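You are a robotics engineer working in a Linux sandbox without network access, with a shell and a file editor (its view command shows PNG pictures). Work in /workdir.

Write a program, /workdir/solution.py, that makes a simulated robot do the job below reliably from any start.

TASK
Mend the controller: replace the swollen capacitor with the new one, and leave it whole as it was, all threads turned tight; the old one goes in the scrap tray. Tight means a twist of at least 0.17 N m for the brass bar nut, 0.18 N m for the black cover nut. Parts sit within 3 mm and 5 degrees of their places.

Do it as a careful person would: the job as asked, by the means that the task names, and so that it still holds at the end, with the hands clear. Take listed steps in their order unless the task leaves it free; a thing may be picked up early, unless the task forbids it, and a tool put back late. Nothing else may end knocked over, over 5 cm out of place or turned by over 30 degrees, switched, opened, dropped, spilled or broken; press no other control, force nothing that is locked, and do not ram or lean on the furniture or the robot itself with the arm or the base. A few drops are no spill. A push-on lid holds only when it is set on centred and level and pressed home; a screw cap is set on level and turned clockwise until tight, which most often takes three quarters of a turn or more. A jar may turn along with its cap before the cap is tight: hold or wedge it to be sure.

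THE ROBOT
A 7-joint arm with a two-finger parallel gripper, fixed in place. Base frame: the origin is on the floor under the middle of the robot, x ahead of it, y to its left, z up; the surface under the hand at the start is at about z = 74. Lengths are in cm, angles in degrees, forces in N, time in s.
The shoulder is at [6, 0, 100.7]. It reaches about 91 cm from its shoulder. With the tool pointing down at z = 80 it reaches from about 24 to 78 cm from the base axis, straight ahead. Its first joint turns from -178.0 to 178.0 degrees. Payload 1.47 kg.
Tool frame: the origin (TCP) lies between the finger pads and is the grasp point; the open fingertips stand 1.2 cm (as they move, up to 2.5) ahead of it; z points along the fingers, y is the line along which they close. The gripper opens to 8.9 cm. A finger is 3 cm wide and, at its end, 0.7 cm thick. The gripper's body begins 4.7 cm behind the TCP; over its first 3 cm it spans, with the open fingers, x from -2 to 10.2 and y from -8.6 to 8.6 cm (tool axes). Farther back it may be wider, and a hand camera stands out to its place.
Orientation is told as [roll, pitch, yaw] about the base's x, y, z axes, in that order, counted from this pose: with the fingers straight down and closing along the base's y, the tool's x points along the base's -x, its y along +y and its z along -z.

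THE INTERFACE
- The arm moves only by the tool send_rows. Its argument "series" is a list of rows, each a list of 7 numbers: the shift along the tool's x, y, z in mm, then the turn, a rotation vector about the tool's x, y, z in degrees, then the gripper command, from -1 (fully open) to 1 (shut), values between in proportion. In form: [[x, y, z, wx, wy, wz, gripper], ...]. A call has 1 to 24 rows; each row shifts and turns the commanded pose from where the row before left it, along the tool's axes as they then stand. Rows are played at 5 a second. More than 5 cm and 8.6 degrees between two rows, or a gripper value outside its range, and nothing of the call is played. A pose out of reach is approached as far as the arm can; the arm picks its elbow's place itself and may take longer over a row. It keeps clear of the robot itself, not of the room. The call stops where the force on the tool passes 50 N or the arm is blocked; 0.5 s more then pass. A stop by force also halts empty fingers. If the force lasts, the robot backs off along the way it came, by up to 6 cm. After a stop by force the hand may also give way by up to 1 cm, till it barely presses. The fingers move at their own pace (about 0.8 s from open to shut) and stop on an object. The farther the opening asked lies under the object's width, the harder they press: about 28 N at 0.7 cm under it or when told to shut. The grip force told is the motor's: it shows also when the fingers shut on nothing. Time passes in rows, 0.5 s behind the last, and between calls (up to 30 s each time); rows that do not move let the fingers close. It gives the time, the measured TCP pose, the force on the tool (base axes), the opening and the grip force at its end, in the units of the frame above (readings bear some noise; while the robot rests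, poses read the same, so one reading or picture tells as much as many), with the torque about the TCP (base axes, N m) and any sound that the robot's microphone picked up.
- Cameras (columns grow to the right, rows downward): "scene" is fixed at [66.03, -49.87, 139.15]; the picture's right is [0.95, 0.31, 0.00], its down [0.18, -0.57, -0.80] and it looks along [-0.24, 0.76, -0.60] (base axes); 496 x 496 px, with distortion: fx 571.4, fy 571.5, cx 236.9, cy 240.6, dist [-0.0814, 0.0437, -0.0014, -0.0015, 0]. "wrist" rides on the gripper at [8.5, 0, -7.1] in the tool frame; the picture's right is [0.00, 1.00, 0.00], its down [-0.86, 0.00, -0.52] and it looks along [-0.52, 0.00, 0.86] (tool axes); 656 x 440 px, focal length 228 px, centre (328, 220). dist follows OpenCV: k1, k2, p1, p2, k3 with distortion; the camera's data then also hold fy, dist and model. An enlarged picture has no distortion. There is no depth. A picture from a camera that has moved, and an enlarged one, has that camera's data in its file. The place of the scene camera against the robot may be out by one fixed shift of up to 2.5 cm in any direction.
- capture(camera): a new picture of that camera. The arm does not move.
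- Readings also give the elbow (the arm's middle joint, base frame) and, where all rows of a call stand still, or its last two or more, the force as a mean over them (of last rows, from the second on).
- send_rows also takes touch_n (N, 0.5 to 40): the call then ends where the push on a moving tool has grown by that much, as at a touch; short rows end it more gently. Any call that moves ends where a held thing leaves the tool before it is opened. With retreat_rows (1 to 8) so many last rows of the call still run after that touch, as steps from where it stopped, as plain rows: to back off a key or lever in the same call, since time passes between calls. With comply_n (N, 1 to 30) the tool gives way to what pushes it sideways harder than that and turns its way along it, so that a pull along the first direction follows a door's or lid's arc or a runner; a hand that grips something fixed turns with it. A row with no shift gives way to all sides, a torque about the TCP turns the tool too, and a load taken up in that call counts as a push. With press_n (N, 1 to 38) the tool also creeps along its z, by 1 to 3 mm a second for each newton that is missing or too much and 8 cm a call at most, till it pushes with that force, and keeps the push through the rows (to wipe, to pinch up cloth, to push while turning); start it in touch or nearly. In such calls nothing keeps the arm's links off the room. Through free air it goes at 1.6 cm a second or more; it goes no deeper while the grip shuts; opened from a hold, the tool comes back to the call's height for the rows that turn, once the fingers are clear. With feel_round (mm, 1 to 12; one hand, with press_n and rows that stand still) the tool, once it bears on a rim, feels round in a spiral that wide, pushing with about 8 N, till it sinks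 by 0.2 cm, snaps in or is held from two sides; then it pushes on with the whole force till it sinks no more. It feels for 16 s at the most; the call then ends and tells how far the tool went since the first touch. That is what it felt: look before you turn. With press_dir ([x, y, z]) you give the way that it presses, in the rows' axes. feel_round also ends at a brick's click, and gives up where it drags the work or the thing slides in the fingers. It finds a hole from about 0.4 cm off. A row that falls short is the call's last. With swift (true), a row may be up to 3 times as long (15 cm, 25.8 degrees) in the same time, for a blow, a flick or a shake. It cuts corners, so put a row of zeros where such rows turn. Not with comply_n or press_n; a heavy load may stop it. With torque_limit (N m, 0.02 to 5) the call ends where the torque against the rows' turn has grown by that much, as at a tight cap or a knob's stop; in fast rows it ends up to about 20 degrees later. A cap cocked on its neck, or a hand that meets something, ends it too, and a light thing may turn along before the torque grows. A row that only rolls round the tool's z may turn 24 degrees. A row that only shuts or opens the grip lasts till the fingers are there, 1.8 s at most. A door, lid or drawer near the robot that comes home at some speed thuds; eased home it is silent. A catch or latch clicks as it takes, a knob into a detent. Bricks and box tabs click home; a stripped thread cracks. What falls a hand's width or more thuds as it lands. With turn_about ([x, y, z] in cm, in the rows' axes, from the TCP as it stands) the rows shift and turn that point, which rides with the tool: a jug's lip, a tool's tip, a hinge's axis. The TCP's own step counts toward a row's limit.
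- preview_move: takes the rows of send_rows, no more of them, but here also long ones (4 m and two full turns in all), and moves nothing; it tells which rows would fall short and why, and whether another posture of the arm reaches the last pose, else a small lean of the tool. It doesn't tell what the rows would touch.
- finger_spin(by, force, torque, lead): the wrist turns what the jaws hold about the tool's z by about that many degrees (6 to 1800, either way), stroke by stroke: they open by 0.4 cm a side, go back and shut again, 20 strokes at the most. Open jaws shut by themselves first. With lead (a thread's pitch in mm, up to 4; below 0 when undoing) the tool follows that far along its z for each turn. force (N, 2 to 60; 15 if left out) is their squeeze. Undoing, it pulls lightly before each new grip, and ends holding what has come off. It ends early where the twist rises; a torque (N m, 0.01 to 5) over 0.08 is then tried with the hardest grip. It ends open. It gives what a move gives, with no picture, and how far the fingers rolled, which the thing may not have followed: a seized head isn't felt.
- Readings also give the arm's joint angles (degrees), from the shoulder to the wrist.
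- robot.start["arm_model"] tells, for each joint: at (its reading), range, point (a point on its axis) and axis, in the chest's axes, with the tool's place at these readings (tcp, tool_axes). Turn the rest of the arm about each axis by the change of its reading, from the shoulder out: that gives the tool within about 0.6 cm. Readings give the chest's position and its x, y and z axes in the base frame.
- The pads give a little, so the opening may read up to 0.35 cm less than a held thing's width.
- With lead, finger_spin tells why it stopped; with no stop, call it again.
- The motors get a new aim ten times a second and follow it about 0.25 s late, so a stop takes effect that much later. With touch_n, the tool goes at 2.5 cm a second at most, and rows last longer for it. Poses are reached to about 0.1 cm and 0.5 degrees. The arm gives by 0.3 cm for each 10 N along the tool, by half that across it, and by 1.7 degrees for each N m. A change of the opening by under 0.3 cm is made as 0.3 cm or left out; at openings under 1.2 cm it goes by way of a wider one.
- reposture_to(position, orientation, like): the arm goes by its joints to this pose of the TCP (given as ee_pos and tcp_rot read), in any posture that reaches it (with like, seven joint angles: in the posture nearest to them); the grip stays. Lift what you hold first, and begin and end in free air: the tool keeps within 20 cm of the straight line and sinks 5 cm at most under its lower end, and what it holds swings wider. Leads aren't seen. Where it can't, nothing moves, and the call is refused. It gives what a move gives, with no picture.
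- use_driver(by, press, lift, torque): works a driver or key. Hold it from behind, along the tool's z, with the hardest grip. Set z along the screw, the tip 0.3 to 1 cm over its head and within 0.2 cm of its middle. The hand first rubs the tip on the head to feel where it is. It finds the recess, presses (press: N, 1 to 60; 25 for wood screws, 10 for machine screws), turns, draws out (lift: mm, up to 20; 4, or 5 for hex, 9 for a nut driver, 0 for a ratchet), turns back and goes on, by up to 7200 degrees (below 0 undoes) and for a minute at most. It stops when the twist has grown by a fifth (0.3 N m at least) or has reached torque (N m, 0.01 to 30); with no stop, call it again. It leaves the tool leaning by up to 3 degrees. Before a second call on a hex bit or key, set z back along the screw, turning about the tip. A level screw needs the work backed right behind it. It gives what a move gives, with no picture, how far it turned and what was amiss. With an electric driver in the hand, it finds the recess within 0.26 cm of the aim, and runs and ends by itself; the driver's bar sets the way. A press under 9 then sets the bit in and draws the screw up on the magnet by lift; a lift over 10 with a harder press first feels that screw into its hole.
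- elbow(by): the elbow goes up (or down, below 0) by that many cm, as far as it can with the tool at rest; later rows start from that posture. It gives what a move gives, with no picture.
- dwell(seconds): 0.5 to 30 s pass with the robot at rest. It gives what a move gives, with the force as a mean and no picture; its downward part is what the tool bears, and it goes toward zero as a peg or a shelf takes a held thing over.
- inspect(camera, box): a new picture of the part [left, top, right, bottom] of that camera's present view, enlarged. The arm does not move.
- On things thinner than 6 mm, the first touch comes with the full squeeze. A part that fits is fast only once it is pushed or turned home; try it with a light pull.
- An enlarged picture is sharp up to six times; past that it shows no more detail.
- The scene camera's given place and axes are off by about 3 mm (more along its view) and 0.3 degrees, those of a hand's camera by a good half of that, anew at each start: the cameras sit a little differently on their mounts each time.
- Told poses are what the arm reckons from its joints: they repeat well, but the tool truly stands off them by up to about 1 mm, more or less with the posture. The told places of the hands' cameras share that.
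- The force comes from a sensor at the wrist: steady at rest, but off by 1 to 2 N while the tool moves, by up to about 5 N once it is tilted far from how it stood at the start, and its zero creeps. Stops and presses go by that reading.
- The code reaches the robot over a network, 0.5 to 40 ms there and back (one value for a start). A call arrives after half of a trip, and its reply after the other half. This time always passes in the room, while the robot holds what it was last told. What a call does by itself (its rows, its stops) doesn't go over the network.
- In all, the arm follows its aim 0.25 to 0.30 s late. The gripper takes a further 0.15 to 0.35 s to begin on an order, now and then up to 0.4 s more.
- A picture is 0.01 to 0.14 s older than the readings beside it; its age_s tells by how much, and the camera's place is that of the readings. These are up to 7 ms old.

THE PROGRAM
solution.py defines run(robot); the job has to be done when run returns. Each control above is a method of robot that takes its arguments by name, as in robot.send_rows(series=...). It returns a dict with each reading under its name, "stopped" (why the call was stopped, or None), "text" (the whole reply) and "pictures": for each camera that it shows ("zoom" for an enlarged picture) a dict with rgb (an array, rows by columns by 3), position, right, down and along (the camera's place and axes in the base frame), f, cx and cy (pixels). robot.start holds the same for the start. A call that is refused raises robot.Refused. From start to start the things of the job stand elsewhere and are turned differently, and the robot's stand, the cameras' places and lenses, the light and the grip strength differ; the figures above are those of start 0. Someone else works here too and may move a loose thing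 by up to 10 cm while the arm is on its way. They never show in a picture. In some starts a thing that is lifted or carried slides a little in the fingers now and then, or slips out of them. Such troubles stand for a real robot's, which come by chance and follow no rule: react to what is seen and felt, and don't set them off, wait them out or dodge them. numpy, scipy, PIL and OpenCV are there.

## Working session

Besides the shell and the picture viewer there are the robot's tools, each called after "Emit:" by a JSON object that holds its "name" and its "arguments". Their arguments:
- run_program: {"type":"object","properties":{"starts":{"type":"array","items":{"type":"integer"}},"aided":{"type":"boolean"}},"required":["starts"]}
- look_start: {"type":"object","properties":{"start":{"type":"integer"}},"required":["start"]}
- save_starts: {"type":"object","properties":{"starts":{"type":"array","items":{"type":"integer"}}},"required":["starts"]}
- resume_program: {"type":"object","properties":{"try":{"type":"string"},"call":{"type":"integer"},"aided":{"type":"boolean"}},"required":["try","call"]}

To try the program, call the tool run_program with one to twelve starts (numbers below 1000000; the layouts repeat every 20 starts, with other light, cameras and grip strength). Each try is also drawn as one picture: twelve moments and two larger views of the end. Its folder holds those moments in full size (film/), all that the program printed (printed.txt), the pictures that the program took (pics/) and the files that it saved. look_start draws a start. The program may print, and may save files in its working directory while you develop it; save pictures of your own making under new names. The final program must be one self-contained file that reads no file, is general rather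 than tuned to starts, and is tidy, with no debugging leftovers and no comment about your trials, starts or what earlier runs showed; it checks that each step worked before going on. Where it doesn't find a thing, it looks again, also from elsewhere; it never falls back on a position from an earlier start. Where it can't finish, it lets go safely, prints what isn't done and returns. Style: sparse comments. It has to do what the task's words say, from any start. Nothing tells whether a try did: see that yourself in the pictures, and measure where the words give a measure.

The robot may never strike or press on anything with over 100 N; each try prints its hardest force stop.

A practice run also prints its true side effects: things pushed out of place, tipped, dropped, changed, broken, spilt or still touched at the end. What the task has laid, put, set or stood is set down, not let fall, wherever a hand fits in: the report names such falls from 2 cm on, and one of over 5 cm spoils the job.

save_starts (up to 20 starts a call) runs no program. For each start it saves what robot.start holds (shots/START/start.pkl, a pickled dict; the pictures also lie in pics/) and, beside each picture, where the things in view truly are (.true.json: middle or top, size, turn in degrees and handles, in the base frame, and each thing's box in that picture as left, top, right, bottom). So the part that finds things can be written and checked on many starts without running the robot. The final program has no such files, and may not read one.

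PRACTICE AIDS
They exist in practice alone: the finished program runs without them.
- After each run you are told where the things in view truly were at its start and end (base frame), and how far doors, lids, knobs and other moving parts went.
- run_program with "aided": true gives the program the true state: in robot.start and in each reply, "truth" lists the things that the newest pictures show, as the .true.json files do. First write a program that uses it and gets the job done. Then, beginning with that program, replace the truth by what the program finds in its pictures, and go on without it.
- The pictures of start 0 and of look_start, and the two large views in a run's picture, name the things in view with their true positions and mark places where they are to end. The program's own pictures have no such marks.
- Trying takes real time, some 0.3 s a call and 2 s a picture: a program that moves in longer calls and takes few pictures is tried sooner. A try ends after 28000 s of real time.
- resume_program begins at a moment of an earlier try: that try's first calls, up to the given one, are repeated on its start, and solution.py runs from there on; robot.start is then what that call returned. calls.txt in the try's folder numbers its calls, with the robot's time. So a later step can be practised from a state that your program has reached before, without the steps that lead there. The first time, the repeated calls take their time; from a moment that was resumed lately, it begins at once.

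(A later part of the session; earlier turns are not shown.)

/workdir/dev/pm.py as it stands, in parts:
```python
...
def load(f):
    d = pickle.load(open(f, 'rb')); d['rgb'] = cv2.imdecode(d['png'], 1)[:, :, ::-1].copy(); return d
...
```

```bash
cd /workdir && cat dev/a_head.py dev/b_arm.py dev/c_shape.py
```

```text
"""Replaces the swollen capacitor of the controller and closes the controller again.

Lengths are in cm and angles in degrees. Poses are 4 x 4 matrices in the robot's base frame.
"""
from contextlib import suppress
from functools import cached_property, partial

import cv2
import numpy as np
from scipy import ndimage
from scipy.spatial.transform import Rotation

UP = np.array([0.0, 0.0, 1.0])
TOOL_DOWN = np.diag([-1.0, 1.0, -1.0, 1.0])
SHOULDER = np.array([6.0, 0.0, 100.7])
LONGEST_SPAN = 63.6
FULL_OPENING = 8.9
BOARD_HEIGHT = 74.9
OUTLOOK_HEIGHT = 106.0
CLEARANCE = 1.5
THREAD_LEAD = 0.1
THREAD_LENGTH = 0.65
LEAST_THREAD_TURN = 1300
MOST_THREAD_TURN = 3600
TIGHT = 0.22
GOOD_SUPPORT = 0.35
NUDGES = 0.2 * np.array([(0, 0, 0), (1, 0, 0), (-1, 0, 0), (0, 1, 0), (0, -1, 0)])

# Ranges of hue, saturation and brightness.
COLOURS = {
    'yellow': ((30, 64), (0.42, 1), (0.1, 1)),
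    'brass': ((30, 90), (0.2, 1), (0.05, 1)),
    'red': ((345, 365), (0.45, 1), (0.1, 1)),
    'orange': ((4, 24), (0.55, 1), (0.15, 1)),
    'black': ((0, 360), (0, 0.23), (0, 0.46)),
    'pale': ((0, 360), (0, 0.24), (0.25, 1)),
    'blue': ((195, 230), (0.2, 0.65), (0.15, 1)),
}


class Trouble(Exception):
    """A step did not work and may be tried again."""


def pose(xyz=(0, 0, 0), yaw=0.0, rotvec=None):
    matrix = np.eye(4)
    matrix[:3, :3] = Rotation.from_rotvec((0, 0, yaw) if rotvec is None else rotvec, degrees=True).as_matrix()
    matrix[:3, 3] = xyz
    return matrix


def inverse(matrix):
    return np.linalg.inv(matrix)


def apply(matrix, points):
    return np.asarray(points, float) @ matrix[:3, :3].T + matrix[:3, 3]


def shifted(matrix, by):
    return pose(by) @ matrix


def turned(matrix, rotvec):
    """Turns a pose about its own origin by a rotation vector in base axes."""
    return pose(matrix[:3, 3], rotvec=rotvec) @ shifted(matrix, -matrix[:3, 3])


def tipped(angle):
    return pose(rotvec=(0, angle, 0))


def pitched(matrix, angle):
    """Raises the y axis of a pose by that angle."""
    return turned(matrix, angle * unit(np.cross(matrix[:3, 1], UP)))


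def at_height(matrix, z):
    return shifted(matrix, (0, 0, z - matrix[2, 3]))


def rotvec_of(matrix):
    return Rotation.from_matrix(matrix[:3, :3]).as_rotvec(degrees=True)


def yaw_of(matrix):
    return np.degrees(np.arctan2(-matrix[0, 1], matrix[1, 1]))


def tilt_of(matrix):
    return np.degrees(np.arccos(np.clip(matrix[2, 2], -1, 1)))


def distance(a, b):
    return np.linalg.norm(a[:3, 3] - b[:3, 3])


def gap(a, b):
    """Like distance, but a turn of ten degrees counts as much as a centimetre."""
    return np.linalg.norm((a - b) * (4, 4, 4, 1))


def wrap(angle, period=360.0):
    return (angle + period / 2) % period - period / 2


def unit(vectors):
    return vectors / np.maximum(np.linalg.norm(vectors, axis=-1, keepdims=True), 1e-9)


def lattice(x, y, z=(0,)):
    return np.stack(np.meshgrid(x, y, z, indexing='ij'), -1).reshape(-1, 3).astype(float)


def steps(radius, step):
    return step * np.arange(-round(radius / step), round(radius / step) + 1)


def pointing_down(xyz, yaw):
    return pose(xyz, yaw) @ TOOL_DOWN


def forearm_span(tool):
    """The least distance from the shoulder to the wrist's bend at this pose."""
    x, y, z = apply(inverse(tool), SHOULDER)
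    return np.hypot(np.hypot(x, y) - 7.6, z + 24.7)


def within_reach(tool):
    while forearm_span(tool) > LONGEST_SPAN:
        tool = shifted(tool, 0.1 * unit((SHOULDER - tool[:3, 3]) * (1, 1, 0)))
    return tool


def bearing(place):
    x, y, _ = place[:3, 3] - SHOULDER
    return np.degrees(np.arctan2(y, x))


def wrist_at(tool):
    """The last joint's angle with the arm in its plain posture."""
    return wrap(bearing(tool) - yaw_of(tool) - 180)


class Arm:
    """Turns goal poses into rows."""

    def __init__(self, robot):
        self.robot = robot
        self.read(robot.start)
        self.opening = self.width

    def read(self, reply):
        turn = Rotation.from_euler('xyz', reply['tcp_rot'], degrees=True).as_rotvec(degrees=True)
        self.tool = pose(reply['ee_pos'], rotvec=turn) @ TOOL_DOWN
        self.width, self.joints = reply['grip_width'], reply['joint angles']
        self.twist, self.text = reply['ft_torque'][2], reply.get('text') or ''
        return not reply.get('stopped') and 'out of reach' not in self.text

    def row(self, change=np.eye(4)):
        command = np.clip(1 - 2 * self.opening / FULL_OPENING, -1, 1)
        return [float(value) for value in (*change[:3, 3] * 10, *rotvec_of(change), command)]

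    def play(self, rows, **options):
        """Sends the rows and tells whether all of them were played."""
        return all(self.read(self.robot.send_rows(series=rows[first:first + 24], **options))
                   for first in range(0, len(rows), 24))

    def turn_to(self, goal):
        """The change of yaw that gets to the goal without passing the last joint's stop."""
        turn = wrap(yaw_of(goal) - yaw_of(self.tool))
        return turn + 360 * round((self.joints[6] - wrist_at(goal) - turn) / 360)

    def path(self, goal, step):
        start = self.tool
        turn, shift = self.turn_to(goal), goal[:3, 3] - start[:3, 3]
        lean = rotvec_of(pose(yaw=-turn) @ goal @ inverse(start))
        count = int(max(np.linalg.norm(shift) / step, (abs(turn) + np.linalg.norm(lean)) / 8.4)) + 1
        return [within_reach(shifted(turned(turned(start, share * lean), share * turn * UP), share * shift))
                for share in np.arange(1, count + 1) / count]

    def go(self, goal, step=3.0, **options):
        poses = [self.tool, *self.path(goal, step)]
        return self.play([self.row(inverse(a) @ b) for a, b in zip(poses, poses[1:])], **options)

    def feel(self, goal, force, step=0.15):
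        """Goes toward the goal; a touch counts once it is felt twice at one spot. Tells whether the way was free."""
        touched = None
        for _ in range(8):
            if self.go(goal, step, touch_n=force):
                return True
            if touched is not None and distance(touched, self.tool) < 0.15:
                break
            touched, step = self.tool, 0.15
        return False

    def glide(self, goal, force=10):
        if not self.feel(goal, force, step=1.0):
            raise Trouble('the hand met something')

    def roll_rows(self, by, lead=0.0):
        count = int(abs(by) / 23) + 1
        return [self.row(pose((0, 0, lead * by / 360 / count), by / count))] * count

    def roll(self, by, lead=0.0, **options):
        return self.play(self.roll_rows(by, lead), **options)

    def grip(self, opening):
        self.opening = opening
        self.play([self.row()])

    def rest(self, seconds=0.5):
        self.read(self.robot.dwell(seconds=seconds))

    def untwist(self):
        """Brings the arm back into its plain posture, high in free air."""
        self.glide(at_height(self.tool, OUTLOOK_HEIGHT + 6))
        swing = float(bearing(self.tool))
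        with suppress(self.robot.Refused):
            self.read(self.robot.reposture_to(position=self.tool[:3, 3].tolist(), orientation=[0, 0, wrap(swing - 90)],
                                              like=[swing, 0, 0, 100, 0, 80, -90]))


class Solid:
    """A prism over a convex outline, with samples of its edges and of its surface."""

    def __init__(self, corners, heights, frame=np.eye(4), colour=None, drawn=True):
        corners = np.c_[corners, np.zeros(len(corners))]
        sides = np.roll(corners, -1, 0) - corners
        outward = unit(np.cross(sides, UP))
        normals = np.vstack([outward, -UP, UP])
        self.normals = normals @ frame[:3, :3].T
        self.limits = np.r_[(outward * corners).sum(1), -heights[0], heights[1]] + self.normals @ frame[:3, 3]
        self.corners = apply(frame, np.concatenate([corners + z * UP for z in heights]))
        self.colour, self.drawn, self.flat = colour, drawn, heights[0] == heights[1]

        ends = np.r_[0, np.cumsum(np.linalg.norm(sides, axis=1))]
        count = int(14 * np.sqrt(ends[-1]))
        stations = (np.arange(count) + 0.5) * ends[-1] / count
        side = np.searchsorted(ends, stations) - 1
        along = unit(sides)[side]
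        ring = corners[side] + (stations - ends[side])[:, None] * along
        levels = np.linspace(*heights, int(np.ptp(heights) * count / ends[-1]) + 2)[1:-1]
        # An edge sample holds a point, the edge's direction and two normals. It shows if just one faces the eye.
        edges = [np.stack([ring + z * UP, along, along, -along], 1) for z in set(heights)]
        edges += [np.stack([corners + z * UP, 0 * corners + UP, outward, np.roll(outward, 1, 0)], 1) for z in levels]
        self.edges = np.concatenate(edges) @ frame[:3, :3].T
        self.edges[:, 0] += frame[:3, 3]
        inner = (ring + 0.3 * (corners.mean(0) - ring))[::2]
        skin = [inner + z * UP for z in set(heights)] + [ring[::2] + z * UP for z in levels[1::3]]
        self.skin = apply(frame, np.concatenate(skin))

    def entry(self, starts, ways):
        """The share of each way after which it enters the solid, or infinity."""
        rates = ways @ self.normals.T + 1e-12
        shares = (self.limits - 0.02 - starts @ self.normals.T) / rates
        first = np.where(rates < 0, shares, 0).max(1).clip(0)
        last = np.where(rates > 0, shares, 1).min(1).clip(None, 1)
        return np.where(first < last, first, np.inf)


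def block(x, y, z, **options):
    (x0, x1), (y0, y1) = sorted(x), sorted(y)
    return Solid([(x0, y0), (x1, y0), (x1, y1), (x0, y1)], z, **options)


def drum(radius, z, centre=(0, 0), **options):
    angles = np.linspace(0, 2 * np.pi, 48, endpoint=False)
    return Solid(centre + radius * np.c_[np.cos(angles), np.sin(angles)], z, **options)


def first_hit(bodies, starts, ends):
    """How far along each line the first of the bodies, given as (solids, pose), is met."""
    starts, ends = np.broadcast_arrays(starts, ends)
    shares = np.full(len(starts), np.inf)
    for solids, place in bodies:
        local, ways = apply(inverse(place), starts), (ends - starts) @ place[:3, :3]
        for solid in solids:
            shares = np.minimum(shares, solid.entry(local, ways))
    return shares


def surface(solids):
    return np.concatenate([points for solid in solids for points in (solid.corners, solid.edges[:, 0])])


class Relief:
    """The heights of bodies seen from above, widened by a margin."""

    def __init__(self, bodies, margin):
        heights = np.full((1600, 1600), BOARD_HEIGHT, np.float32)
        hulls = [apply(place, solid.corners) for solids, place in bodies for solid in solids if not solid.flat]
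        for hull in sorted(hulls, key=lambda corners: corners[:, 2].max()):
            cv2.fillConvexPoly(heights, cv2.convexHull(self.cells(hull)), hull[:, 2].max())
        self.heights = cv2.dilate(heights, np.ones([2 * round(8 * margin) + 1] * 2, np.uint8))

    @staticmethod
    def cells(points):
        return np.rint(8 * points[..., :2] + 800).astype(np.int32).clip(0, 1599)

    def depths(self, points):
        cells = self.cells(points)
        return self.heights[cells[..., 1], cells[..., 0]] - points[..., 2]

    def settle(self, points, place):
        """Raises or lowers a body until it just rests on the relief."""
        return shifted(place, self.depths(apply(place, points)).max() * UP)
```

```bash
cd /workdir && cat dev/e_view.py; cat dev/z_dev.py; cat dev/x_drop.py; cat dev/mk.sh; cat dev/ed.py
```

```text
class View:
    """A picture with its camera, and the bodies that are known to stand in its way."""

    def __init__(self, picture, correction=(0, 0, 0), gains=1.0, screens=()):
        self.lens = np.array([[picture['f'], 0, picture['cx'] - 0.5],
                              [0, picture.get('fy', picture['f']), picture['cy'] - 0.5], [0, 0, 1]])
        self.rgb = np.ascontiguousarray(picture['rgb'], np.uint8)
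        if picture.get('dist') is not None:
            self.rgb = cv2.undistort(self.rgb, self.lens, np.asarray(picture['dist'], float))
        self.eye = np.add(picture['position'], correction)
        self.axes = np.array([picture['right'], picture['down'], picture['along']])
        self.size, self.gains, self.screens = np.array(self.rgb.shape[1::-1]), gains, screens
        self.tone = np.sqrt(self.rgb.astype(np.float32) + 4)

    def project(self, points):
        pixels = (points - self.eye) @ (self.lens @ self.axes).T
        return pixels[..., :2] / np.maximum(pixels[..., 2:], 1e-3)

    def pixel_size(self, point):
        return max((point - self.eye) @ self.axes[2], 1) / self.lens[0, 0]

    def lookup(self, image, points, *layers):
        pixels = np.rint(self.project(points)).astype(int)
        return image[(pixels[..., 1].clip(0, image.shape[0] - 1), pixels[..., 0].clip(0, image.shape[1] - 1), *layers)]

    def frames(self, points):
        pixels = self.project(points)
        return np.all((pixels > 3) & (pixels < self.size - 4), axis=1)

    def shows(self, points, body):
        in_front = (points - self.eye) @ self.axes[2] < 1.02 * self.lookup(self.screen_depths, points)
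        return self.frames(points) & in_front & np.isinf(first_hit([body], points, self.eye))

    @cached_property
    def screen_depths(self):
        columns, rows = (np.arange(2, length, 4) for length in self.size)
        ends = self.eye + 200 * lattice(columns, rows, [1]) @ inverse(self.lens @ self.axes).T
        return np.kron(200 * first_hit(self.screens, self.eye, ends).reshape(len(columns), -1).T, np.ones((4, 4)))

    @cached_property
    def colours(self):
        """One mask for each of the named colours."""
        hsv = cv2.cvtColor(cv2.blur(np.float32(self.rgb * self.gains / 255).clip(0, 1), (3, 3)), cv2.COLOR_RGB2HSV)
        return np.dstack([((hsv[..., 0] - hue[0]) % 360 <= hue[1] - hue[0])
                          & (cv2.inRange(hsv, (0, saturation[0], value[0]), (361, saturation[1], value[1])) > 0)
                          for hue, saturation, value in COLOURS.values()])

    @cached_property
    def distances(self):
        """For eight directions, each pixel's distance from the nearest edge that runs that way."""
        tone = cv2.GaussianBlur(self.tone, (0, 0), 0.9)
        slopes = np.stack([cv2.Sobel(tone, -1, 1, 0), cv2.Sobel(tone, -1, 0, 1)])
        dx, dy = np.take_along_axis(slopes, np.hypot(*slopes).argmax(2)[None, ..., None], 3)[..., 0]
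        edges = cv2.Canny(np.int16(100 * dx), np.int16(100 * dy), 110, 200, L2gradient=True) > 0
        angles = np.degrees(np.arctan2(dy, dx))
        layers = [edges & (abs(wrap(angles - angle, 180)) <= 20) for angle in np.arange(8) * 22.5]
        return np.dstack([cv2.distanceTransform(np.uint8(~layer), cv2.DIST_L2, 3) for layer in layers])

    def outline(self, solids, place):
        """The visible edge samples of a body, and the directions across them."""
        edges = np.concatenate([solid.edges for solid in solids if solid.drawn]) @ place[:3, :3].T
        edges[:, 0] += place[:3, 3]
        edges = edges[np.einsum('nij,nj->ni', edges[:, 2:], self.eye - edges[:, 0]).prod(1) <= 0]
        edges = edges[self.shows(edges[:, 0], (solids, place))]
        return edges[:, 0], unit(np.cross(edges[:, 1], self.eye - edges[:, 0]))

    def coloured(self, colour, points):
        return self.lookup(self.colours, points, list(COLOURS).index(colour))

    def patches(self, colour, radius, height, relief):
        """The spots on the relief over which a patch of that colour and size stands out, the clearest first."""
        line = steps(95, 0.5)
        ground = lattice(line, line)
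        ground[:, 2] = relief.depths(ground)
        points = ground + height * UP
        mask = (self.frames(points) & self.coloured(colour, points)).reshape(len(line), -1).astype(np.float32)
        contrast = ndimage.gaussian_filter(mask, radius) - ndimage.gaussian_filter(mask, 3 * radius)
        peaks = np.flatnonzero((contrast == ndimage.maximum_filter(contrast, 7)) & (contrast > 0.08))
        return ground[peaks[np.argsort(-contrast.flat[peaks])]]

    def colour_hits(self, solids, place, shifts):
        """For each visible sample of a body's surface and each shift, whether it has its due colour."""
        for solid in [solid for solid in solids if solid.colour]:
            points = apply(place, solid.skin[::3])
            yield from self.coloured(solid.colour, points[self.shows(points, (solids, place)), None] + shifts)

    def edge_hits(self, solids, place, shifts, tolerance, stride):
        """For each visible sample of a body's edges and each shift, how well it meets an edge of the picture."""
        points, across = (samples[::stride] for samples in self.outline(solids, place))
        normals = self.project(points + 0.01 * across) - self.project(points)
        layers = np.rint(np.degrees(np.arctan2(normals[:, 1], normals[:, 0])) / 22.5).astype(int) % 8
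        distances = self.lookup(self.distances, points[:, None] + shifts, layers[:, None])
        return np.exp(-0.5 * (distances / np.hypot(0.8, tolerance / self.pixel_size(place[:3, 3]))) ** 2)

    def edges_across(self, points, across, reach):
        """Offsets and strengths of the picture's edges along short lines across the samples."""
        pixel = self.pixel_size(points.mean(0))
        step = max(reach / 14, 0.6 * pixel)
        offsets = step * np.arange(-16, 17)
        along = unit(np.cross(across, self.eye - points))
        tone = cv2.GaussianBlur(self.tone, (0, 0), max(0.6, 0.5 * step / pixel))
        lines = points[:, None] + offsets[:, None] * across[:, None]
        profile = sum(cv2.remap(tone, self.project(lines + 1.5 * k * step * along[:, None]).astype(np.float32), None,
                                cv2.INTER_LINEAR, borderMode=cv2.BORDER_REPLICATE) for k in (-1, 0, 1)) / 3
        slope = np.linalg.norm(profile[:, 2:] - profile[:, :-2], axis=2)
        before, here, after = slope[:, :-2], slope[:, 1:-1], slope[:, 2:]
        peak = (here > before) & (here >= after)
        fine = 0.5 * (after - before) / np.maximum(2 * here - before - after, 1e-6)
        return offsets[2:-2] + step * fine * peak, peak * here ** 2 / (here ** 2 + 0.6), pixel


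def refine(solids, place, views, spread, frame=None, reach=0.5):
    """Fits a body's edges to the pictures. Spread tells how far it may shift and turn in the frame's axes."""
    frame = pose(place[:3, 3]) if frame is None else frame
    relative, state = inverse(frame) @ place, np.zeros(6)
    stiffness, support = np.diag(1 / np.square(spread)), 0.0
    for width in np.geomspace(reach / 2, 0.025, 7):
        slopes, offsets, strengths, widths = [], [], [], []
        for view in views:
            points, across = view.outline(solids, place)
            if len(points) < 12:
                continue
            offset, strength, pixel = view.edges_across(points, across, 3 * width)
            arms, across = apply(inverse(frame), points) - state[:3], across @ frame[:3, :3]
            slopes.append(np.c_[across, np.radians(np.cross(arms, across))])
            offsets.append(offset)
            strengths.append(strength)
            widths.append(np.full(len(points), np.hypot(width, 0.6 * pixel)))
        if not slopes:
            return place, 0.0
        slopes, offsets, strengths, widths = map(np.concatenate, (slopes, offsets, strengths, widths))
        offsets += (slopes @ state)[:, None]
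        for _ in range(5):
            votes = strengths * np.exp(-0.5 * ((offsets - (slopes @ state)[:, None]) / widths[:, None]) ** 2)
            weights = votes.max(1) / (3 * widths) ** 2
            targets = (votes ** 2 * offsets).sum(1) / ((votes ** 2).sum(1) + 1e-30)
            state = np.linalg.solve(slopes.T * weights @ slopes + stiffness, slopes.T @ (weights * targets))
        place, support = frame @ pose(state[:3], rotvec=state[3:]) @ relative, votes.max(1).mean()
    return place, support


def search(solids, guesses, views, radius, step, heights=(0,)):
    """Slides each guess about and returns (match, place) for its best spot, the best first."""
    shifts, found = lattice(steps(radius, step), steps(radius, step), heights), []
    stride = 3 if radius else 1
    for guess in guesses:
        hits = [hit for view in views for hit in view.colour_hits(solids, guess, shifts)]
        colour = sum(hits, np.zeros(len(shifts))) / max(len(hits), 5)
        likely = np.argsort(-colour)[:np.sum(colour > max(0.2, 0.7 * colour.max())).clip(1, 800)]
        hits = np.vstack([view.edge_hits(solids, guess, shifts[likely], 0.6 * step, stride) for view in views])
        match = np.sqrt(colour[likely]) * hits.sum(0) / max(len(hits), 80 * len(views) / stride)
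        found.append((match.max(), shifted(guess, shifts[likely[match.argmax()]])))
    return sorted(found, key=lambda entry: -entry[0])


# ---- development harness ----
import pickle, time, traceback
NAMES = {'cover': 'controller cover', 'chassis': 'controller chassis', 'cover nut': 'black cover nut', 'bar nut': 'brass bar nut',
         'clamp bar': 'red clamp bar', 'swollen capacitor': 'swollen capacitor', 'new capacitor': 'new capacitor', 'scrap tray': 'scrap tray'}
CENTRE = {'cover': (0, 0, 5.6), 'chassis': (0, 0, 5.2), 'scrap tray': (0, 0, 1.7), 'new capacitor': (0, .6, 0), 'swollen capacitor': (0, .6, 0)}
np.set_printoptions(precision=2, suppress=True, linewidth=200)
FAULTS = globals().get('FAULTS', [])


class Spy:
    def __init__(s, robot):
        s.r = robot; s.start = robot.start; s.Refused = robot.Refused; s.T = {}; s.n = 0; s.calls = 0; s.t = 0; s.job = None
        s.f = open('log.txt', 'w'); s.g = open('joints.txt', 'w'); s.note(robot.start); s.hook = None; s.last = robot.start

    def note(s, rep):
        s.t = rep.get('time_s', s.t)
        for t in rep.get('truth', []):
            if 'centre' in t: s.T[t['name']] = t

    def log(s, *a):
        print(f'{s.t:6.0f} c{s.calls} p{s.n}', *a, file=s.f, flush=True)

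    def __getattr__(s, name):
        def call(**kw):
            if s.hook and name == 'send_rows':
                rep = s.hook(kw)
                if rep: return rep
            rep = getattr(s.r, name)(**kw); s.calls += 1; s.note(rep)
            if 'ee_pos' in rep: s.last = rep
            if name in ('capture', 'inspect'):
                pic = dict(list(rep['pictures'].values())[0] if name == 'capture' else rep['pictures']['zoom'])
                pic['png'] = cv2.imencode('.png', pic.pop('rgb')[:, :, ::-1])[1]; s.n += 1
                j = s.job
                if j: pic.update(tool=j.hand.tool, width=j.hand.width, mount=j.eye.mount_error, gains=j.eye.gains, load=j.hand.load and j.hand.load.name, hold=j.hand.hold,
                                 parts={p.name: (p.place, p.state) for p in j.kit.parts})
                pickle.dump(dict(pic, known=dict(s.T), truth=rep.get('truth'), calls=s.calls), open(f'{s.n:03d}.pkl', 'wb'))
            elif rep.get('stopped') and 'as much as was asked' not in str(rep['stopped']): s.log('STOP', rep['stopped'], rep['force'])
            if 'out of reach' in rep.get('text', ''): s.log('SHORT', [l for l in rep['text'].split('\n') if 'out of reach' in l], rep['joint angles'])
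            if 'joint angles' in rep: print(s.calls, name, rep['ee_pos'], rep['tcp_rot'], rep['joint angles'], rep['grip_width'], rep['force'], rep['ft_torque'], file=s.g, flush=True)
            if 'heard' in rep.get('text', ''): s.log('SOUND', [l for l in rep['text'].split('\n') if 'heard' in l])
            return rep
        return call

    def error(s, part, place):
        t = s.T.get(NAMES.get(part.name)); k = s.job.kit.chassis.place
        k = np.eye(4) if k is None else k
        c = apply(place, CENTRE.get(part.name, (0, 0, 0)))
        out = f'at {apply(inverse(k), c)} yaw {wrap(yaw_of(place) - yaw_of(k)):.1f} tilt {tilt_of(place):.0f}'
        if t: out += f' | err {(c - t["centre"]) @ k[:3, :3]} dyaw {wrap(yaw_of(place) - t["yaw"], 90):.1f} ttilt {t["tilt"]}'
        return out


def trace(cls, name, text):
    inner = getattr(cls, name)
    def wrapped(self, *a, **k):
        t = time.process_time(); r = inner(self, *a, **k)
        SPY.log(name, text(self, r, *a), f'[{time.process_time() - t:.0f}s]' if time.process_time() - t > 3 else '')
        return r
    setattr(cls, name, wrapped)


def kit_tool(h, tool):
    k = h.kit.chassis.place
    return f'{apply(inverse(k), tool[:3, 3])} yaw {wrap(yaw_of(tool) - yaw_of(k)):.0f} tilt {tilt_of(tool @ TOOL_DOWN):.0f}'

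_refine = refine
SUPPORTS = []
def refine(*a, **k):
    r = _refine(*a, **k); SUPPORTS.append(r[1]); return r

trace(Eye, 'accept', lambda s, r, part, m, place: f'{part.name} {r} {m:.2f} ' + (f'att {part.attitude} {SPY.error(part, place)}' if r else ''))
trace(Eye, 'candidates', lambda s, r, part, view, *a: f'{part.name} {[apply(inverse(s.kit.chassis.place if s.kit.chassis.place is not None else np.eye(4)), p[:3, 3]).round(1).tolist() for p in r[:3]]}')
trace(Eye, 'examine', lambda s, r, part, guess: f'{part.name} {r[0]:.2f} {SPY.error(part, r[1])}')
trace(Eye, 'calibrate', lambda s, r: f'{s.mount_error} {SUPPORTS[-1]:.2f}')
trace(Eye, 'check_hold', lambda s, r: f'{s.hand.load.name} {max(SUPPORTS[-3:]):.2f} hold {s.hand.hold[:3, 3]} {SPY.error(s.hand.load, s.hand.tool @ s.hand.hold)}')
trace(Eye, 'stud_seat', lambda s, r, nut: f'{SUPPORTS[-1]:.2f} moved {(inverse(s.kit.seat(nut)) @ r)[:3, 3]}')
trace(Hand, 'take', lambda s, r, part, g: f'{part.name} w {s.width} {kit_tool(s, g)} off {(inverse(g) @ s.tool)[:3, 3]}')
trace(Hand, 'lower', lambda s, r, target: f'{r} {(inverse(target) @ s.tool @ s.hold)[:3, 3]} F {SPY.last["force"]} {kit_tool(s, s.tool)}')
trace(Hand, 'untwist', lambda s, r: f'{s.joints}')
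trace(Job, 'attempt', lambda s, r, name, step: f'=========== {name} {r}')
_roll, _tug = Hand.roll, Hand.tug
def roll(self, by, lead=0.0, **o):
    r = _roll(self, by, lead, **o); print(f'{by:.0f}:{self.twist:.2f}', end=' ', file=SPY.f); return r
def tug(self):
    r = _tug(self); print('TUG', r, end='\n' if r else ' ', file=SPY.f); return r
Hand.roll, Hand.tug = roll, tug
_init = Job.__init__
def init(self, robot):
    _init(self, robot); SPY.job = self
Job.__init__ = init
_tinit = Trouble.__init__
def tinit(self, *a):
    _tinit(self, *a); SPY.log('TROUBLE', *a, '<', ' '.join(f.name for f in traceback.extract_stack()[-8:-1] if f.name != 'wrapped'))
Trouble.__init__ = tinit
_run = run


def run(robot):
    global SPY
    SPY = Spy(robot)
    if 'prepare' in globals(): prepare()
    _run(SPY)
    print('time', SPY.t, 'calls', SPY.calls, 'cpu', round(time.process_time()))


def prepare():
    rng = np.random.default_rng(int(SPY.start['pictures']['scene']['rgb'].sum()) + SEED)
    left = {}
    def hook(kw):
        h = SPY.job and SPY.job.hand
        if not h or not h.load or h.load.state != 'held': return
        names = [f.name for f in traceback.extract_stack()]
        key = (h.load.name, 'fit' in names)
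        if 'travel' not in names:
            if key in left: left[key] = 1e9
            return
        if key not in left: left[key] = rng.uniform(0.6, 4) if rng.random() < CHANCE else 1e9
        rows = [list(r) for r in kw['series']]; per = 0.4 if 'touch_n' in kw else 0.2
        k = int(max(left[key], 0) / per)
        if k >= len(rows):
            left[key] -= per * len(rows) + 0.5
            return
        left[key] = 1e9
        rows = rows[:k + 2]
        for r in rows[k:]: r[6] = 1 - 2 * (h.width + 1.5) / 8.9
        SPY.log('INJECT drop', key, k, len(kw['series']), 'slow' if per > .3 else 'fast')
        SPY.r.send_rows(**dict(kw, series=rows)); SPY.r.dwell(seconds=1)
        rep = SPY.r.send_rows(series=[[0, 0, 0, 0, 0, 0, rows[-1][6]]]); SPY.calls += 3; SPY.note(rep)
        return dict(rep, text='the held thing left the tool', stopped='left the tool')
    SPY.hook = hook


SEED = 1
CHANCE = 0.5
#!/bin/bash
# mk.sh            -> clean program; mk.sh dev [extra] -> with harness
cd /workdir
cat dev/[a-h]_*.py > dev/clean.py
if [ "$1" = dev ]; then cat dev/clean.py dev/z_dev.py $2 > solution.py; elif [ "$1" = final ]; then cp dev/clean.py solution.py; fi
python -m py_compile dev/clean.py solution.py; wc -l dev/clean.py
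def sub(name, *pairs):
    p = f'/workdir/dev/{name}.py'; s = open(p).read()
    for a, b in zip(pairs[::2], pairs[1::2]):
        assert s.count(a) == 1, (name, s.count(a), a)
        s = s.replace(a, b)
    open(p, 'w').write(s)
```

```bash
cd /workdir && cat /tmp/t21.py; echo ------; cat /tmp/t8.py; echo -----; cat dev/lg.sh; ls; ls tries 2>/dev/null | tail -30
```

```text
exec(open('/workdir/dev/gb.py').read())
j,k,p,h=fake(38,515,82,'clamp bar'); plan(j,k,p,h)
h.failures.append(h.best_grasp(p,j.parking_places(p)[0])); plan(j,k,p,h)
------
exec(open('/workdir/dev/gb.py').read())
for c in [(26,102,143,'new capacitor'),(26,103,136,'clamp bar'),(26,106,53,'clamp bar'),(26,109,68,'new capacitor'),(26,104,95,'swollen capacitor'),(26,104,141,'bar nut'),(26,107,28,'cover nut')]:
    j,k,p,h=fake(*c); plan(j,k,p,h,trayt(k) if p is k.old else None)
print('NOMINAL')
for st in 112,101:
    log=open(f'/workdir/runs/026_start{st}/log.txt').read()
    for n,name in re.findall(r'p(\d+) take (.*?) w ',log):
        j,k,p,h=fake(26,st,int(n),name)
        if p.state=='astray' or (isinstance(p,Nut) and p.state=='seated'): continue
        plan(j,k,p,h,trayt(k) if p is k.old else None if p.state=='seated' else [shifted(k.seat(p),.65*UP*isinstance(p,Nut))@pose(yaw=y) for y in p.yaws])
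    break
print('200')
j,k,p,h=fake(30,200,53,'new capacitor'); plan(j,k,p,h)
for c in [(32,310,111,'new capacitor'),(32,312,142,'new capacitor'),(32,317,127,'new capacitor'),(32,304,46,'clamp bar'),(32,304,67,'clamp bar')]:
    j,k,p,h=fake(*c); print(c,p.attitude); plan(j,k,p,h)
-----
#!/bin/bash
# lg.sh folder : compact log
sed -E 's/ +[0-9]+ c[0-9]+ p[0-9]+ STOP stopped in row [0-9]+: the force on the tool changed.*$//' $1/log.txt | sed -E 's/-?[0-9]+:-?0\.0[0-9] //g; s/TUG (False|True) ?//g; s/  +/ /g' | grep -v '^ *$'
__pycache__
dev
pics
runs
shots
solution.py
start0
```

```bash
cd /workdir && cat dev/gb.py; python - <<'E'
import json,glob
for s in sorted(glob.glob('shots/*'))[:6]:
    for f in glob.glob(s+'/pics/*scene*.true.json')+glob.glob(s+'/*scene*.true.json'):
        d=json.load(open(f))
        d=d if isinstance(d,list) else d.get('things',d)
        print(s,[(t['name'],t['centre'][2]) for t in d if 'centre' in t and ('capac' in t['name'] or 'cover' in t['name'] or 'tray' in t['name'])])
E
grep -h "accept new capacitor True" runs/038_start*/log.txt | head -40
```

```text
exec(open('/workdir/dev/xb.py').read())
def fake(run,st,n,name):
    d=pic(run,st,n); k=kit_of(d); p=part_of(k,name); p.put(p.place)
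    j=Job.__new__(Job); j.kit=k; h=j.hand=Hand.__new__(Hand); h.kit=k; h.tool=d['tool']; h.joints=[0]*6+[wrist_at(h.tool)]; h.failures=[]
    class O:
        frames=lambda s,P: np.ones(len(P),bool); coloured=lambda s,c,P: np.ones(len(P),bool)
    j.overviews=[O()]
    return j,k,p,h
def tell(k,p,tool,w):
    c=k.chassis.place; P=apply(tool,hand_points(w+1.1)); D=k.relief(p).depths(P); i=D.argmax()
    return f'{apply(inverse(c),tool[:3,3])} yaw {wrap(yaw_of(tool)-yaw_of(c)):.0f} tilt {tilt_of(tool@TOOL_DOWN):.0f} pen {D[i]:.2f} at {hand_points(w+1.1)[i].round(1)} reach {forearm_span(tool)-LONGEST_SPAN:.1f} j7 {wrist_at(tool):.0f}'
def plan(j,k,p,h,targets=None):
    targets=targets or j.parking_places(p)[0]; t=time.process_time(); g=h.best_grasp(p,targets); t=time.process_time()-t
    h.hold=inverse(g)@p.place; h.load=p; h.width=w=p.width(h.hold); T=h.best_target(targets)@inverse(h.hold); h.load=None
    print(p.name,p.state,f'w {w:.2f} hold',h.hold[:3,3],f'{t:.0f}s\n   ',tell(k,p,g,w),'\n   ',tell(k,p,T,w))
def trayt(k): return [k.tray.place@pose((0,0,.4),y)@k.old.stance(k.old.attitude) for y in (-90,90)]
shots/0 [('new capacitor', 77.5), ('controller cover', 81.1), ('black cover nut', 85.5)]
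shots/1 [('new capacitor', 77.5), ('controller cover', 81.1), ('black cover nut', 85.5)]
shots/10 [('new capacitor', 77.5), ('controller cover', 81.1), ('black cover nut', 85.5)]
shots/11 [('new capacitor', 77.5), ('controller cover', 81.1), ('black cover nut', 85.5), ('scrap tray', 76.6)]
shots/12 [('new capacitor', 77.5), ('controller cover', 81.1), ('black cover nut', 85.5)]
shots/13 [('new capacitor', 77.5), ('controller cover', 81.1), ('black cover nut', 85.5)]
   133 c78 p23 accept new capacitor True 0.86 att 0 at [23.19  4.62  2.63] yaw -89.5 tilt 1 | err [-0.02 -0.01  0.03] dyaw 0.1 ttilt 90 
   785 c452 p63 accept new capacitor True 0.89 att 0 at [23.09  4.53  2.63] yaw -90.0 tilt 0 | err [0.04 0.05 0.03] dyaw -0.3 ttilt 90 
   823 c474 p66 accept new capacitor True 0.91 att 0 at [-3.44 -1.45  3.2 ] yaw -89.9 tilt 0 | err [-0.02  0.01  0.  ] dyaw -0.2 ttilt 90 
   132 c78 p23 accept new capacitor True 0.87 att 0 at [23.08  4.48  2.6 ] yaw -90.0 tilt 0 | err [-0.02  0.02  0.  ] dyaw -0.5 ttilt 90 
   784 c452 p63 accept new capacitor True 0.89 att 0 at [23.12  4.55  2.6 ] yaw -89.9 tilt 0 | err [-0.11  0.05  0.  ] dyaw -0.4 ttilt 90 
   823 c474 p66 accept new capacitor True 0.90 att 0 at [-3.49 -1.43  3.2 ] yaw -89.6 tilt 0 | err [-0.02  0.08  0.  ] dyaw -0.1 ttilt 90 
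   136 c78 p23 accept new capacitor True 0.88 att 0 at [23.11  4.49  2.63] yaw -90.1 tilt 180 | err [-0.05 -0.01  0.03] dyaw 0.1 ttilt 90 
   785 c447 p63 accept new capacitor True 0.90 att 0 at [23.09  4.41  2.63] yaw -90.0 tilt 0 | err [-0.04 -0.02  0.03] dyaw 0.3 ttilt 90 
   824 c469 p66 accept new capacitor True 0.90 att 0 at [-3.43 -1.51  3.2 ] yaw -90.0 tilt 0 | err [-0.01  0.   -0.  ] dyaw 0.3 ttilt 90 
   121 c74 p23 accept new capacitor True 0.86 att 0 at [23.11  4.51  2.58] yaw -90.1 tilt 3 | err [ 0.02 -0.06 -0.02] dyaw -0.7 ttilt 90 
   749 c447 p63 accept new capacitor True 0.85 att 0 at [23.16  4.54  2.58] yaw -90.1 tilt 0 | err [ 0.02 -0.02 -0.02] dyaw -0.6 ttilt 90 
   790 c469 p66 accept new capacitor True 0.90 att 0 at [-3.43 -1.52  3.2 ] yaw -89.9 tilt 0 | err [ 0.01 -0.01  0.  ] dyaw -0.4 ttilt 90 
   135 c79 p23 accept new capacitor True 0.89 att 0 at [23.11  4.44  2.47] yaw -90.0 tilt 175 | err [-0.01  0.01 -0.13] dyaw 0.6 ttilt 90 
   759 c456 p63 accept new capacitor True 0.90 att 0 at [23.2   4.5   2.46] yaw -90.0 tilt 0 | err [-0.08 -0.02 -0.14] dyaw 0.5 ttilt 90 
   798 c478 p66 accept new capacitor True 0.89 att 0 at [-3.47 -1.48  3.2 ] yaw -89.9 tilt 0 | err [-0.02 -0.06 -0.  ] dyaw 0.6 ttilt 90 
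   138 c79 p23 accept new capacitor True 0.89 att 0 at [23.07  4.52  2.75] yaw -90.0 tilt 178 | err [-0.01  0.01  0.15] dyaw 0.6 ttilt 90 
   783 c456 p63 accept new capacitor True 0.91 att 0 at [23.06  4.41  2.76] yaw -90.0 tilt 0 | err [-0.02 -0.02  0.16] dyaw 0.7 ttilt 90 
   822 c478 p66 accept new capacitor True 0.90 att 0 at [-3.46 -1.57  3.2 ] yaw -89.9 tilt 0 | err [ 0.03 -0.06  0.  ] dyaw 0.7 ttilt 90 
   139 c81 p23 accept new capacitor True 0.90 att 0 at [23.11  4.56  2.64] yaw -90.1 tilt 3 | err [-0.03  0.06  0.04] dyaw -0.1 ttilt 90 
   786 c457 p63 accept new capacitor True 0.90 att 0 at [23.1   4.51  2.64] yaw -90.0 tilt 0 | err [-0.07  0.04  0.04] dyaw -0.1 ttilt 90 
   825 c479 p66 accept new capacitor True 0.91 att 0 at [-3.39 -1.46  3.2 ] yaw -90.0 tilt 0 | err [-0.01  0.03  0.  ] dyaw -0.1 ttilt 90 
   141 c81 p23 accept new capacitor True 0.84 att 0 at [23.21  4.66  2.41] yaw -89.8 tilt 179 | err [ 0.01 -0.   -0.19] dyaw -0.4 ttilt 90 
   798 c456 p63 accept new capacitor True 0.90 att 0 at [23.16  4.59  2.41] yaw -90.1 tilt 0 | err [-0.04 -0.03 -0.19] dyaw -0.6 ttilt 90 
   838 c479 p66 accept new capacitor True 0.90 att 0 at [-3.49 -1.48  3.2 ] yaw -90.1 tilt 0 | err [-0.08 -0.02 -0.  ] dyaw -0.6 ttilt 90 
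   147 c78 p23 accept new capacitor True 0.89 att 0 at [23.14  4.54  2.43] yaw -89.9 tilt 3 | err [ 0.05 -0.13 -0.17] dyaw -0.0 ttilt 90 
   800 c456 p63 accept new capacitor True 0.91 att 0 at [23.15  4.58  2.43] yaw -90.0 tilt 0 | err [ 0.03 -0.11 -0.17] dyaw -0.1 ttilt 90 
   839 c478 p66 accept new capacitor True 0.86 att 0 at [-3.47 -1.49  3.2 ] yaw -90.3 tilt 0 | err [ 0.02 -0.01 -0.  ] dyaw -0.4 ttilt 90 
   138 c79 p23 accept new capacitor True 0.87 att 0 at [23.16  4.4   2.42] yaw -90.3 tilt 179 | err [ 0.13  0.   -0.18] dyaw -0.1 ttilt 90 
   858 c481 p70 accept new capacitor True 0.91 att 0 at [23.18  4.36  2.42] yaw -90.0 tilt 0 | err [ 0.11  0.02 -0.18] dyaw 0.2 ttilt 90 
   897 c503 p73 accept new capacitor True 0.90 att 0 at [-3.52 -1.48  3.2 ] yaw -90.0 tilt 0 | err [ 0.03  0.06 -0.  ] dyaw 0.3 ttilt 90 
   130 c78 p23 accept new capacitor True 0.88 att 0 at [23.17  4.61  2.33] yaw -90.1 tilt 179 | err [ 0.05 -0.1  -0.27] dyaw -0.0 ttilt 90 
  1562 c792 p133 accept new capacitor True 0.91 att 0 at [23.2   4.5   2.33] yaw -90.0 tilt 0 | err [ 0.01 -0.   -0.27] dyaw -0.0 ttilt 90 
  1601 c814 p136 accept new capacitor True 0.89 att 0 at [-3.49 -1.49  3.2 ] yaw -90.1 tilt 0 | err [-0.05 -0.08 -0.  ] dyaw -0.2 ttilt 90 
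   130 c77 p23 accept new capacitor True 0.89 att 0 at [23.1   4.54  2.58] yaw -90.1 tilt 1 | err [ 0.04 -0.01 -0.02] dyaw -0.7 ttilt 90 
   788 c453 p63 accept new capacitor True 0.91 att 0 at [23.09  4.47  2.58] yaw -90.0 tilt 0 | err [ 0.02  0.02 -0.02] dyaw -0.6 ttilt 90 
   828 c475 p66 accept new capacitor True 0.91 att 0 at [-3.45 -1.51  3.2 ] yaw -90.4 tilt 0 | err [0.02 0.08 0.  ] dyaw 0.1 ttilt 90 
```

```bash
cd /workdir && bash dev/lg.sh runs/038_start519 | tail -45
```

```text
 1562 c792 p133 accept new capacitor True 0.91 att 0 at [23.2 4.5 2.33] yaw -90.0 tilt 0 | err [ 0.01 -0. -0.27] dyaw -0.0 ttilt 90 
 1572 c797 p133 take new capacitor w 4.48 [22.1 4.5 3.53] yaw -0 tilt 0 off [-0.04 -0.02 0.03] 
 1584 c802 p134 check_hold new capacitor 0.71 hold [-0.47 -0. 1.02] at [-3.46 -1.48 8.01] yaw -90.2 tilt 0 | err [-0.02 -0.07 -0.19] dyaw -0.2 ttilt 90 
 1592 c806 p134 lower True [-0. 0.03 -0.12] F [0.4, -0.6, -0.1] [-4.5 -1.5 4.1] yaw -0 tilt 0 
 1593 c808 p135 check_hold new capacitor 0.74 hold [-0.46 -0.01 1.03] at [-3.45 -1.5 3.08] yaw -90.2 tilt 0 | err [-0.07 -0.02 -0.12] dyaw -0.2 ttilt 90 
 1601 c814 p136 accept new capacitor True 0.89 att 0 at [-3.49 -1.49 3.2 ] yaw -90.1 tilt 0 | err [-0.05 -0.08 -0. ] dyaw -0.2 ttilt 90 
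 1601 c814 p136 attempt =========== fitting the new capacitor True 
 1603 c817 p137 accept chassis True 0.81 att 0 at [0. 0. 5.2] yaw 0.0 tilt 0 | err [-0.08 -0.02 -0. ] dyaw 0.1 ttilt 0 
 1610 c821 p138 accept clamp bar True 0.96 att 0 at [ -6.12 -14.06 0.8 ] yaw 89.9 tilt 0 | err [-0.05 -0.07 -0.2 ] dyaw 0.0 ttilt 0 
 1623 c826 p138 take clamp bar w 1.2 [ -6.12 -14.06 2.95] yaw 180 tilt 0 off [ 0.06 -0.04 -0.01] 
 1631 c830 p139 check_hold clamp bar 0.69 hold [0.02 0.01 2.12] at [-2.27 -1.46 9.2 ] yaw 180.0 tilt 1 | err [ 0.06 0.01 -0.1 ] dyaw 0.1 ttilt 0 
 1638 c834 p139 lower True [-0.03 -0.01 -0.13] F [0.2, -0.5, -0.5] [-2.18 -1.55 8.54] yaw -90 tilt 1 
 1639 c836 p140 check_hold clamp bar 0.66 hold [ 0.02 -0. 2.15] at [-2.18 -1.48 6.39] yaw -180.0 tilt 0 | err [ 0. 0. -0.21] dyaw 0.1 ttilt 0 
 1648 c842 p141 accept clamp bar True 0.95 att 0 at [-2.31 -1.51 6.55] yaw 0.1 tilt 0 | err [-0.12 -0.03 0.05] dyaw 0.2 ttilt 0 
 1648 c842 p141 attempt =========== fitting the clamp bar True 
 1660 c844 p141 untwist [39.7, 5.5, 3.0, 85.4, -0.5, 89.1, -89.9] 
 1662 c847 p142 accept chassis True 0.75 att 0 at [0. 0. 5.2] yaw 0.0 tilt 0 | err [-0.09 0.01 -0. ] dyaw -0.0 ttilt 0 
 1667 c851 p143 stud_seat 0.76 moved [ 0.01 -0. 0. ] 
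 1673 c855 p144 accept bar nut True 0.98 att 0 at [ 5.12 -12.53 0.59] yaw 176.0 tilt 0 | err [-0.06 -0.08 -0.21] dyaw 14.9 ttilt 0 
 1681 c860 p144 take bar nut w 2.43 [ 5.12 -12.53 2.64] yaw 21 tilt 0 off [-0.04 0.04 -0.01] 
 1688 c864 p145 check_hold bar nut 0.78 hold [ 0.02 -0.01 1.96] at [-2.25 -5.74 9.34] yaw 12.1 tilt 1 | err [ 0. 0.03 -0.16] dyaw 10.1 ttilt 0 
 1694 c868 p145 lower True [ 0.02 -0.01 -0.14] F [0.0, -0.6, -0.1] [-2.17 -5.7 9.17] yaw -48 tilt 1 
 1695 c870 p146 check_hold bar nut 0.80 hold [ 0.03 -0. 1.94] at [-2.17 -5.69 7.23] yaw 11.9 tilt 1 | err [ 0. 0.01 -0.17] dyaw 9.9 ttilt 0 
12:0.24 12:0.33 12:0.22 1869 c1024 p147 accept chassis True 0.78 att 0 at [0. 0. 5.2] yaw 0.0 tilt 0 | err [-0.01 -0.04 -0. ] dyaw -0.2 ttilt 0 
 1874 c1028 p148 accept bar nut True 0.97 att 0 at [-2.2 -5.7 6.7] yaw 6.0 tilt 0 | err [-0.1 -0.03 -0.1 ] dyaw 16.8 ttilt 0 
 1874 c1028 p148 attempt =========== fitting the bar nut True [3s]
 1877 c1031 p149 accept chassis True 0.79 att 0 at [0. 0. 5.2] yaw 0.0 tilt 0 | err [-0.05 -0.06 -0. ] dyaw -0.1 ttilt 0 
 1881 c1034 p150 accept cover True 0.89 att 0 at [-25.82 2.11 5.31] yaw 0.1 tilt 0 | err [ 0. -0.08 -0.29] dyaw 0.0 ttilt 0 
 1889 c1039 p150 take cover w 1.41 [-26.52 2.11 11.61] yaw 0 tilt 0 off [ 0.03 -0.04 0.06] 
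 1900 c1044 p151 check_hold cover 0.80 hold [-0.71 0. 11.72] at [-0.06 0.06 14.84] yaw 0.3 tilt 0 | err [-0.04 -0.07 -0.16] dyaw 0.2 ttilt 0 
 1912 c1049 p151 lower True [ 0.01 0.03 -0.17] F [-0.1, -0.6, -2.2] [-0.7 0.03 12.15] yaw -0 tilt 0 
 1913 c1051 p152 check_hold cover 0.80 hold [-0.7 -0.04 11.72] at [-0.01 -0.01 6.04] yaw -0.2 tilt 0 | err [-0.06 -0.07 -0.16] dyaw -0.3 ttilt 0 
 1921 c1057 p153 accept cover True 0.82 att 0 at [ 0. -0. 6.2] yaw 0.0 tilt 0 | err [-0.02 0.06 -0. ] dyaw 0.1 ttilt 0 
 1921 c1057 p153 attempt =========== fitting the cover True 
 1923 c1060 p154 accept cover True 0.82 att 0 at [-0. -0. 6.2] yaw 0.0 tilt 0 | err [-0.03 0.02 -0. ] dyaw 0.1 ttilt 0 
 1927 c1064 p155 stud_seat 0.87 moved [ 0.02 -0.09 0. ] 
 1934 c1068 p156 accept cover nut True 0.87 att 0 at [15.71 -2.09 0.73] yaw -162.7 tilt 0 | err [-0.05 -0.09 -0.27] dyaw 20.4 ttilt 0 
 1949 c1074 p156 take cover nut w 3.08 [15.71 -2.09 2.63] yaw -169 tilt 0 off [ 0. 0.05 -0.04] 
 1961 c1078 p157 check_hold cover nut 0.69 hold [ 0.03 -0.03 1.9 ] at [ 5.47 -0.15 12.88] yaw 30.3 tilt 1 | err [ 0.05 -0.08 -0.22] dyaw 14.4 ttilt 0 
 1965 c1081 p157 STOP stopped in row 7: the force on the tool passed its limit at 50 N (the readings are from after the stop); the commanded pose is now the measured one [2.1, 0.3, -0.5]
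 1968 c1083 p157 lower True [ 0.18 -0.12 -0.28] F [0.9, -0.4, 0.3] [ 5.75 -0.05 12.87] yaw 30 tilt 0 
 1968 c1085 p158 check_hold cover nut 0.63 hold [ 0.08 -0.01 1.91] at [ 5.69 -0.11 10.96] yaw 30.0 tilt 1 | err [ 0.13 -0.01 -0.24] dyaw 21.1 ttilt 0 
12:0.11 12:0.14 12:0.40 2088 c1185 p159 accept cover True 0.82 att 0 at [ 0. -0. 6.2] yaw 0.0 tilt 0 | err [-0.04 0. -0. ] dyaw -0.5 ttilt 0 
 2092 c1189 p160 accept cover nut True 0.90 att 0 at [ 5.5 -0.03 10.6 ] yaw 6.0 tilt 0 | err [-0.07 -0.01 -0. ] dyaw 16.4 ttilt 0 
 2092 c1189 p160 attempt =========== fitting the cover nut True 
```

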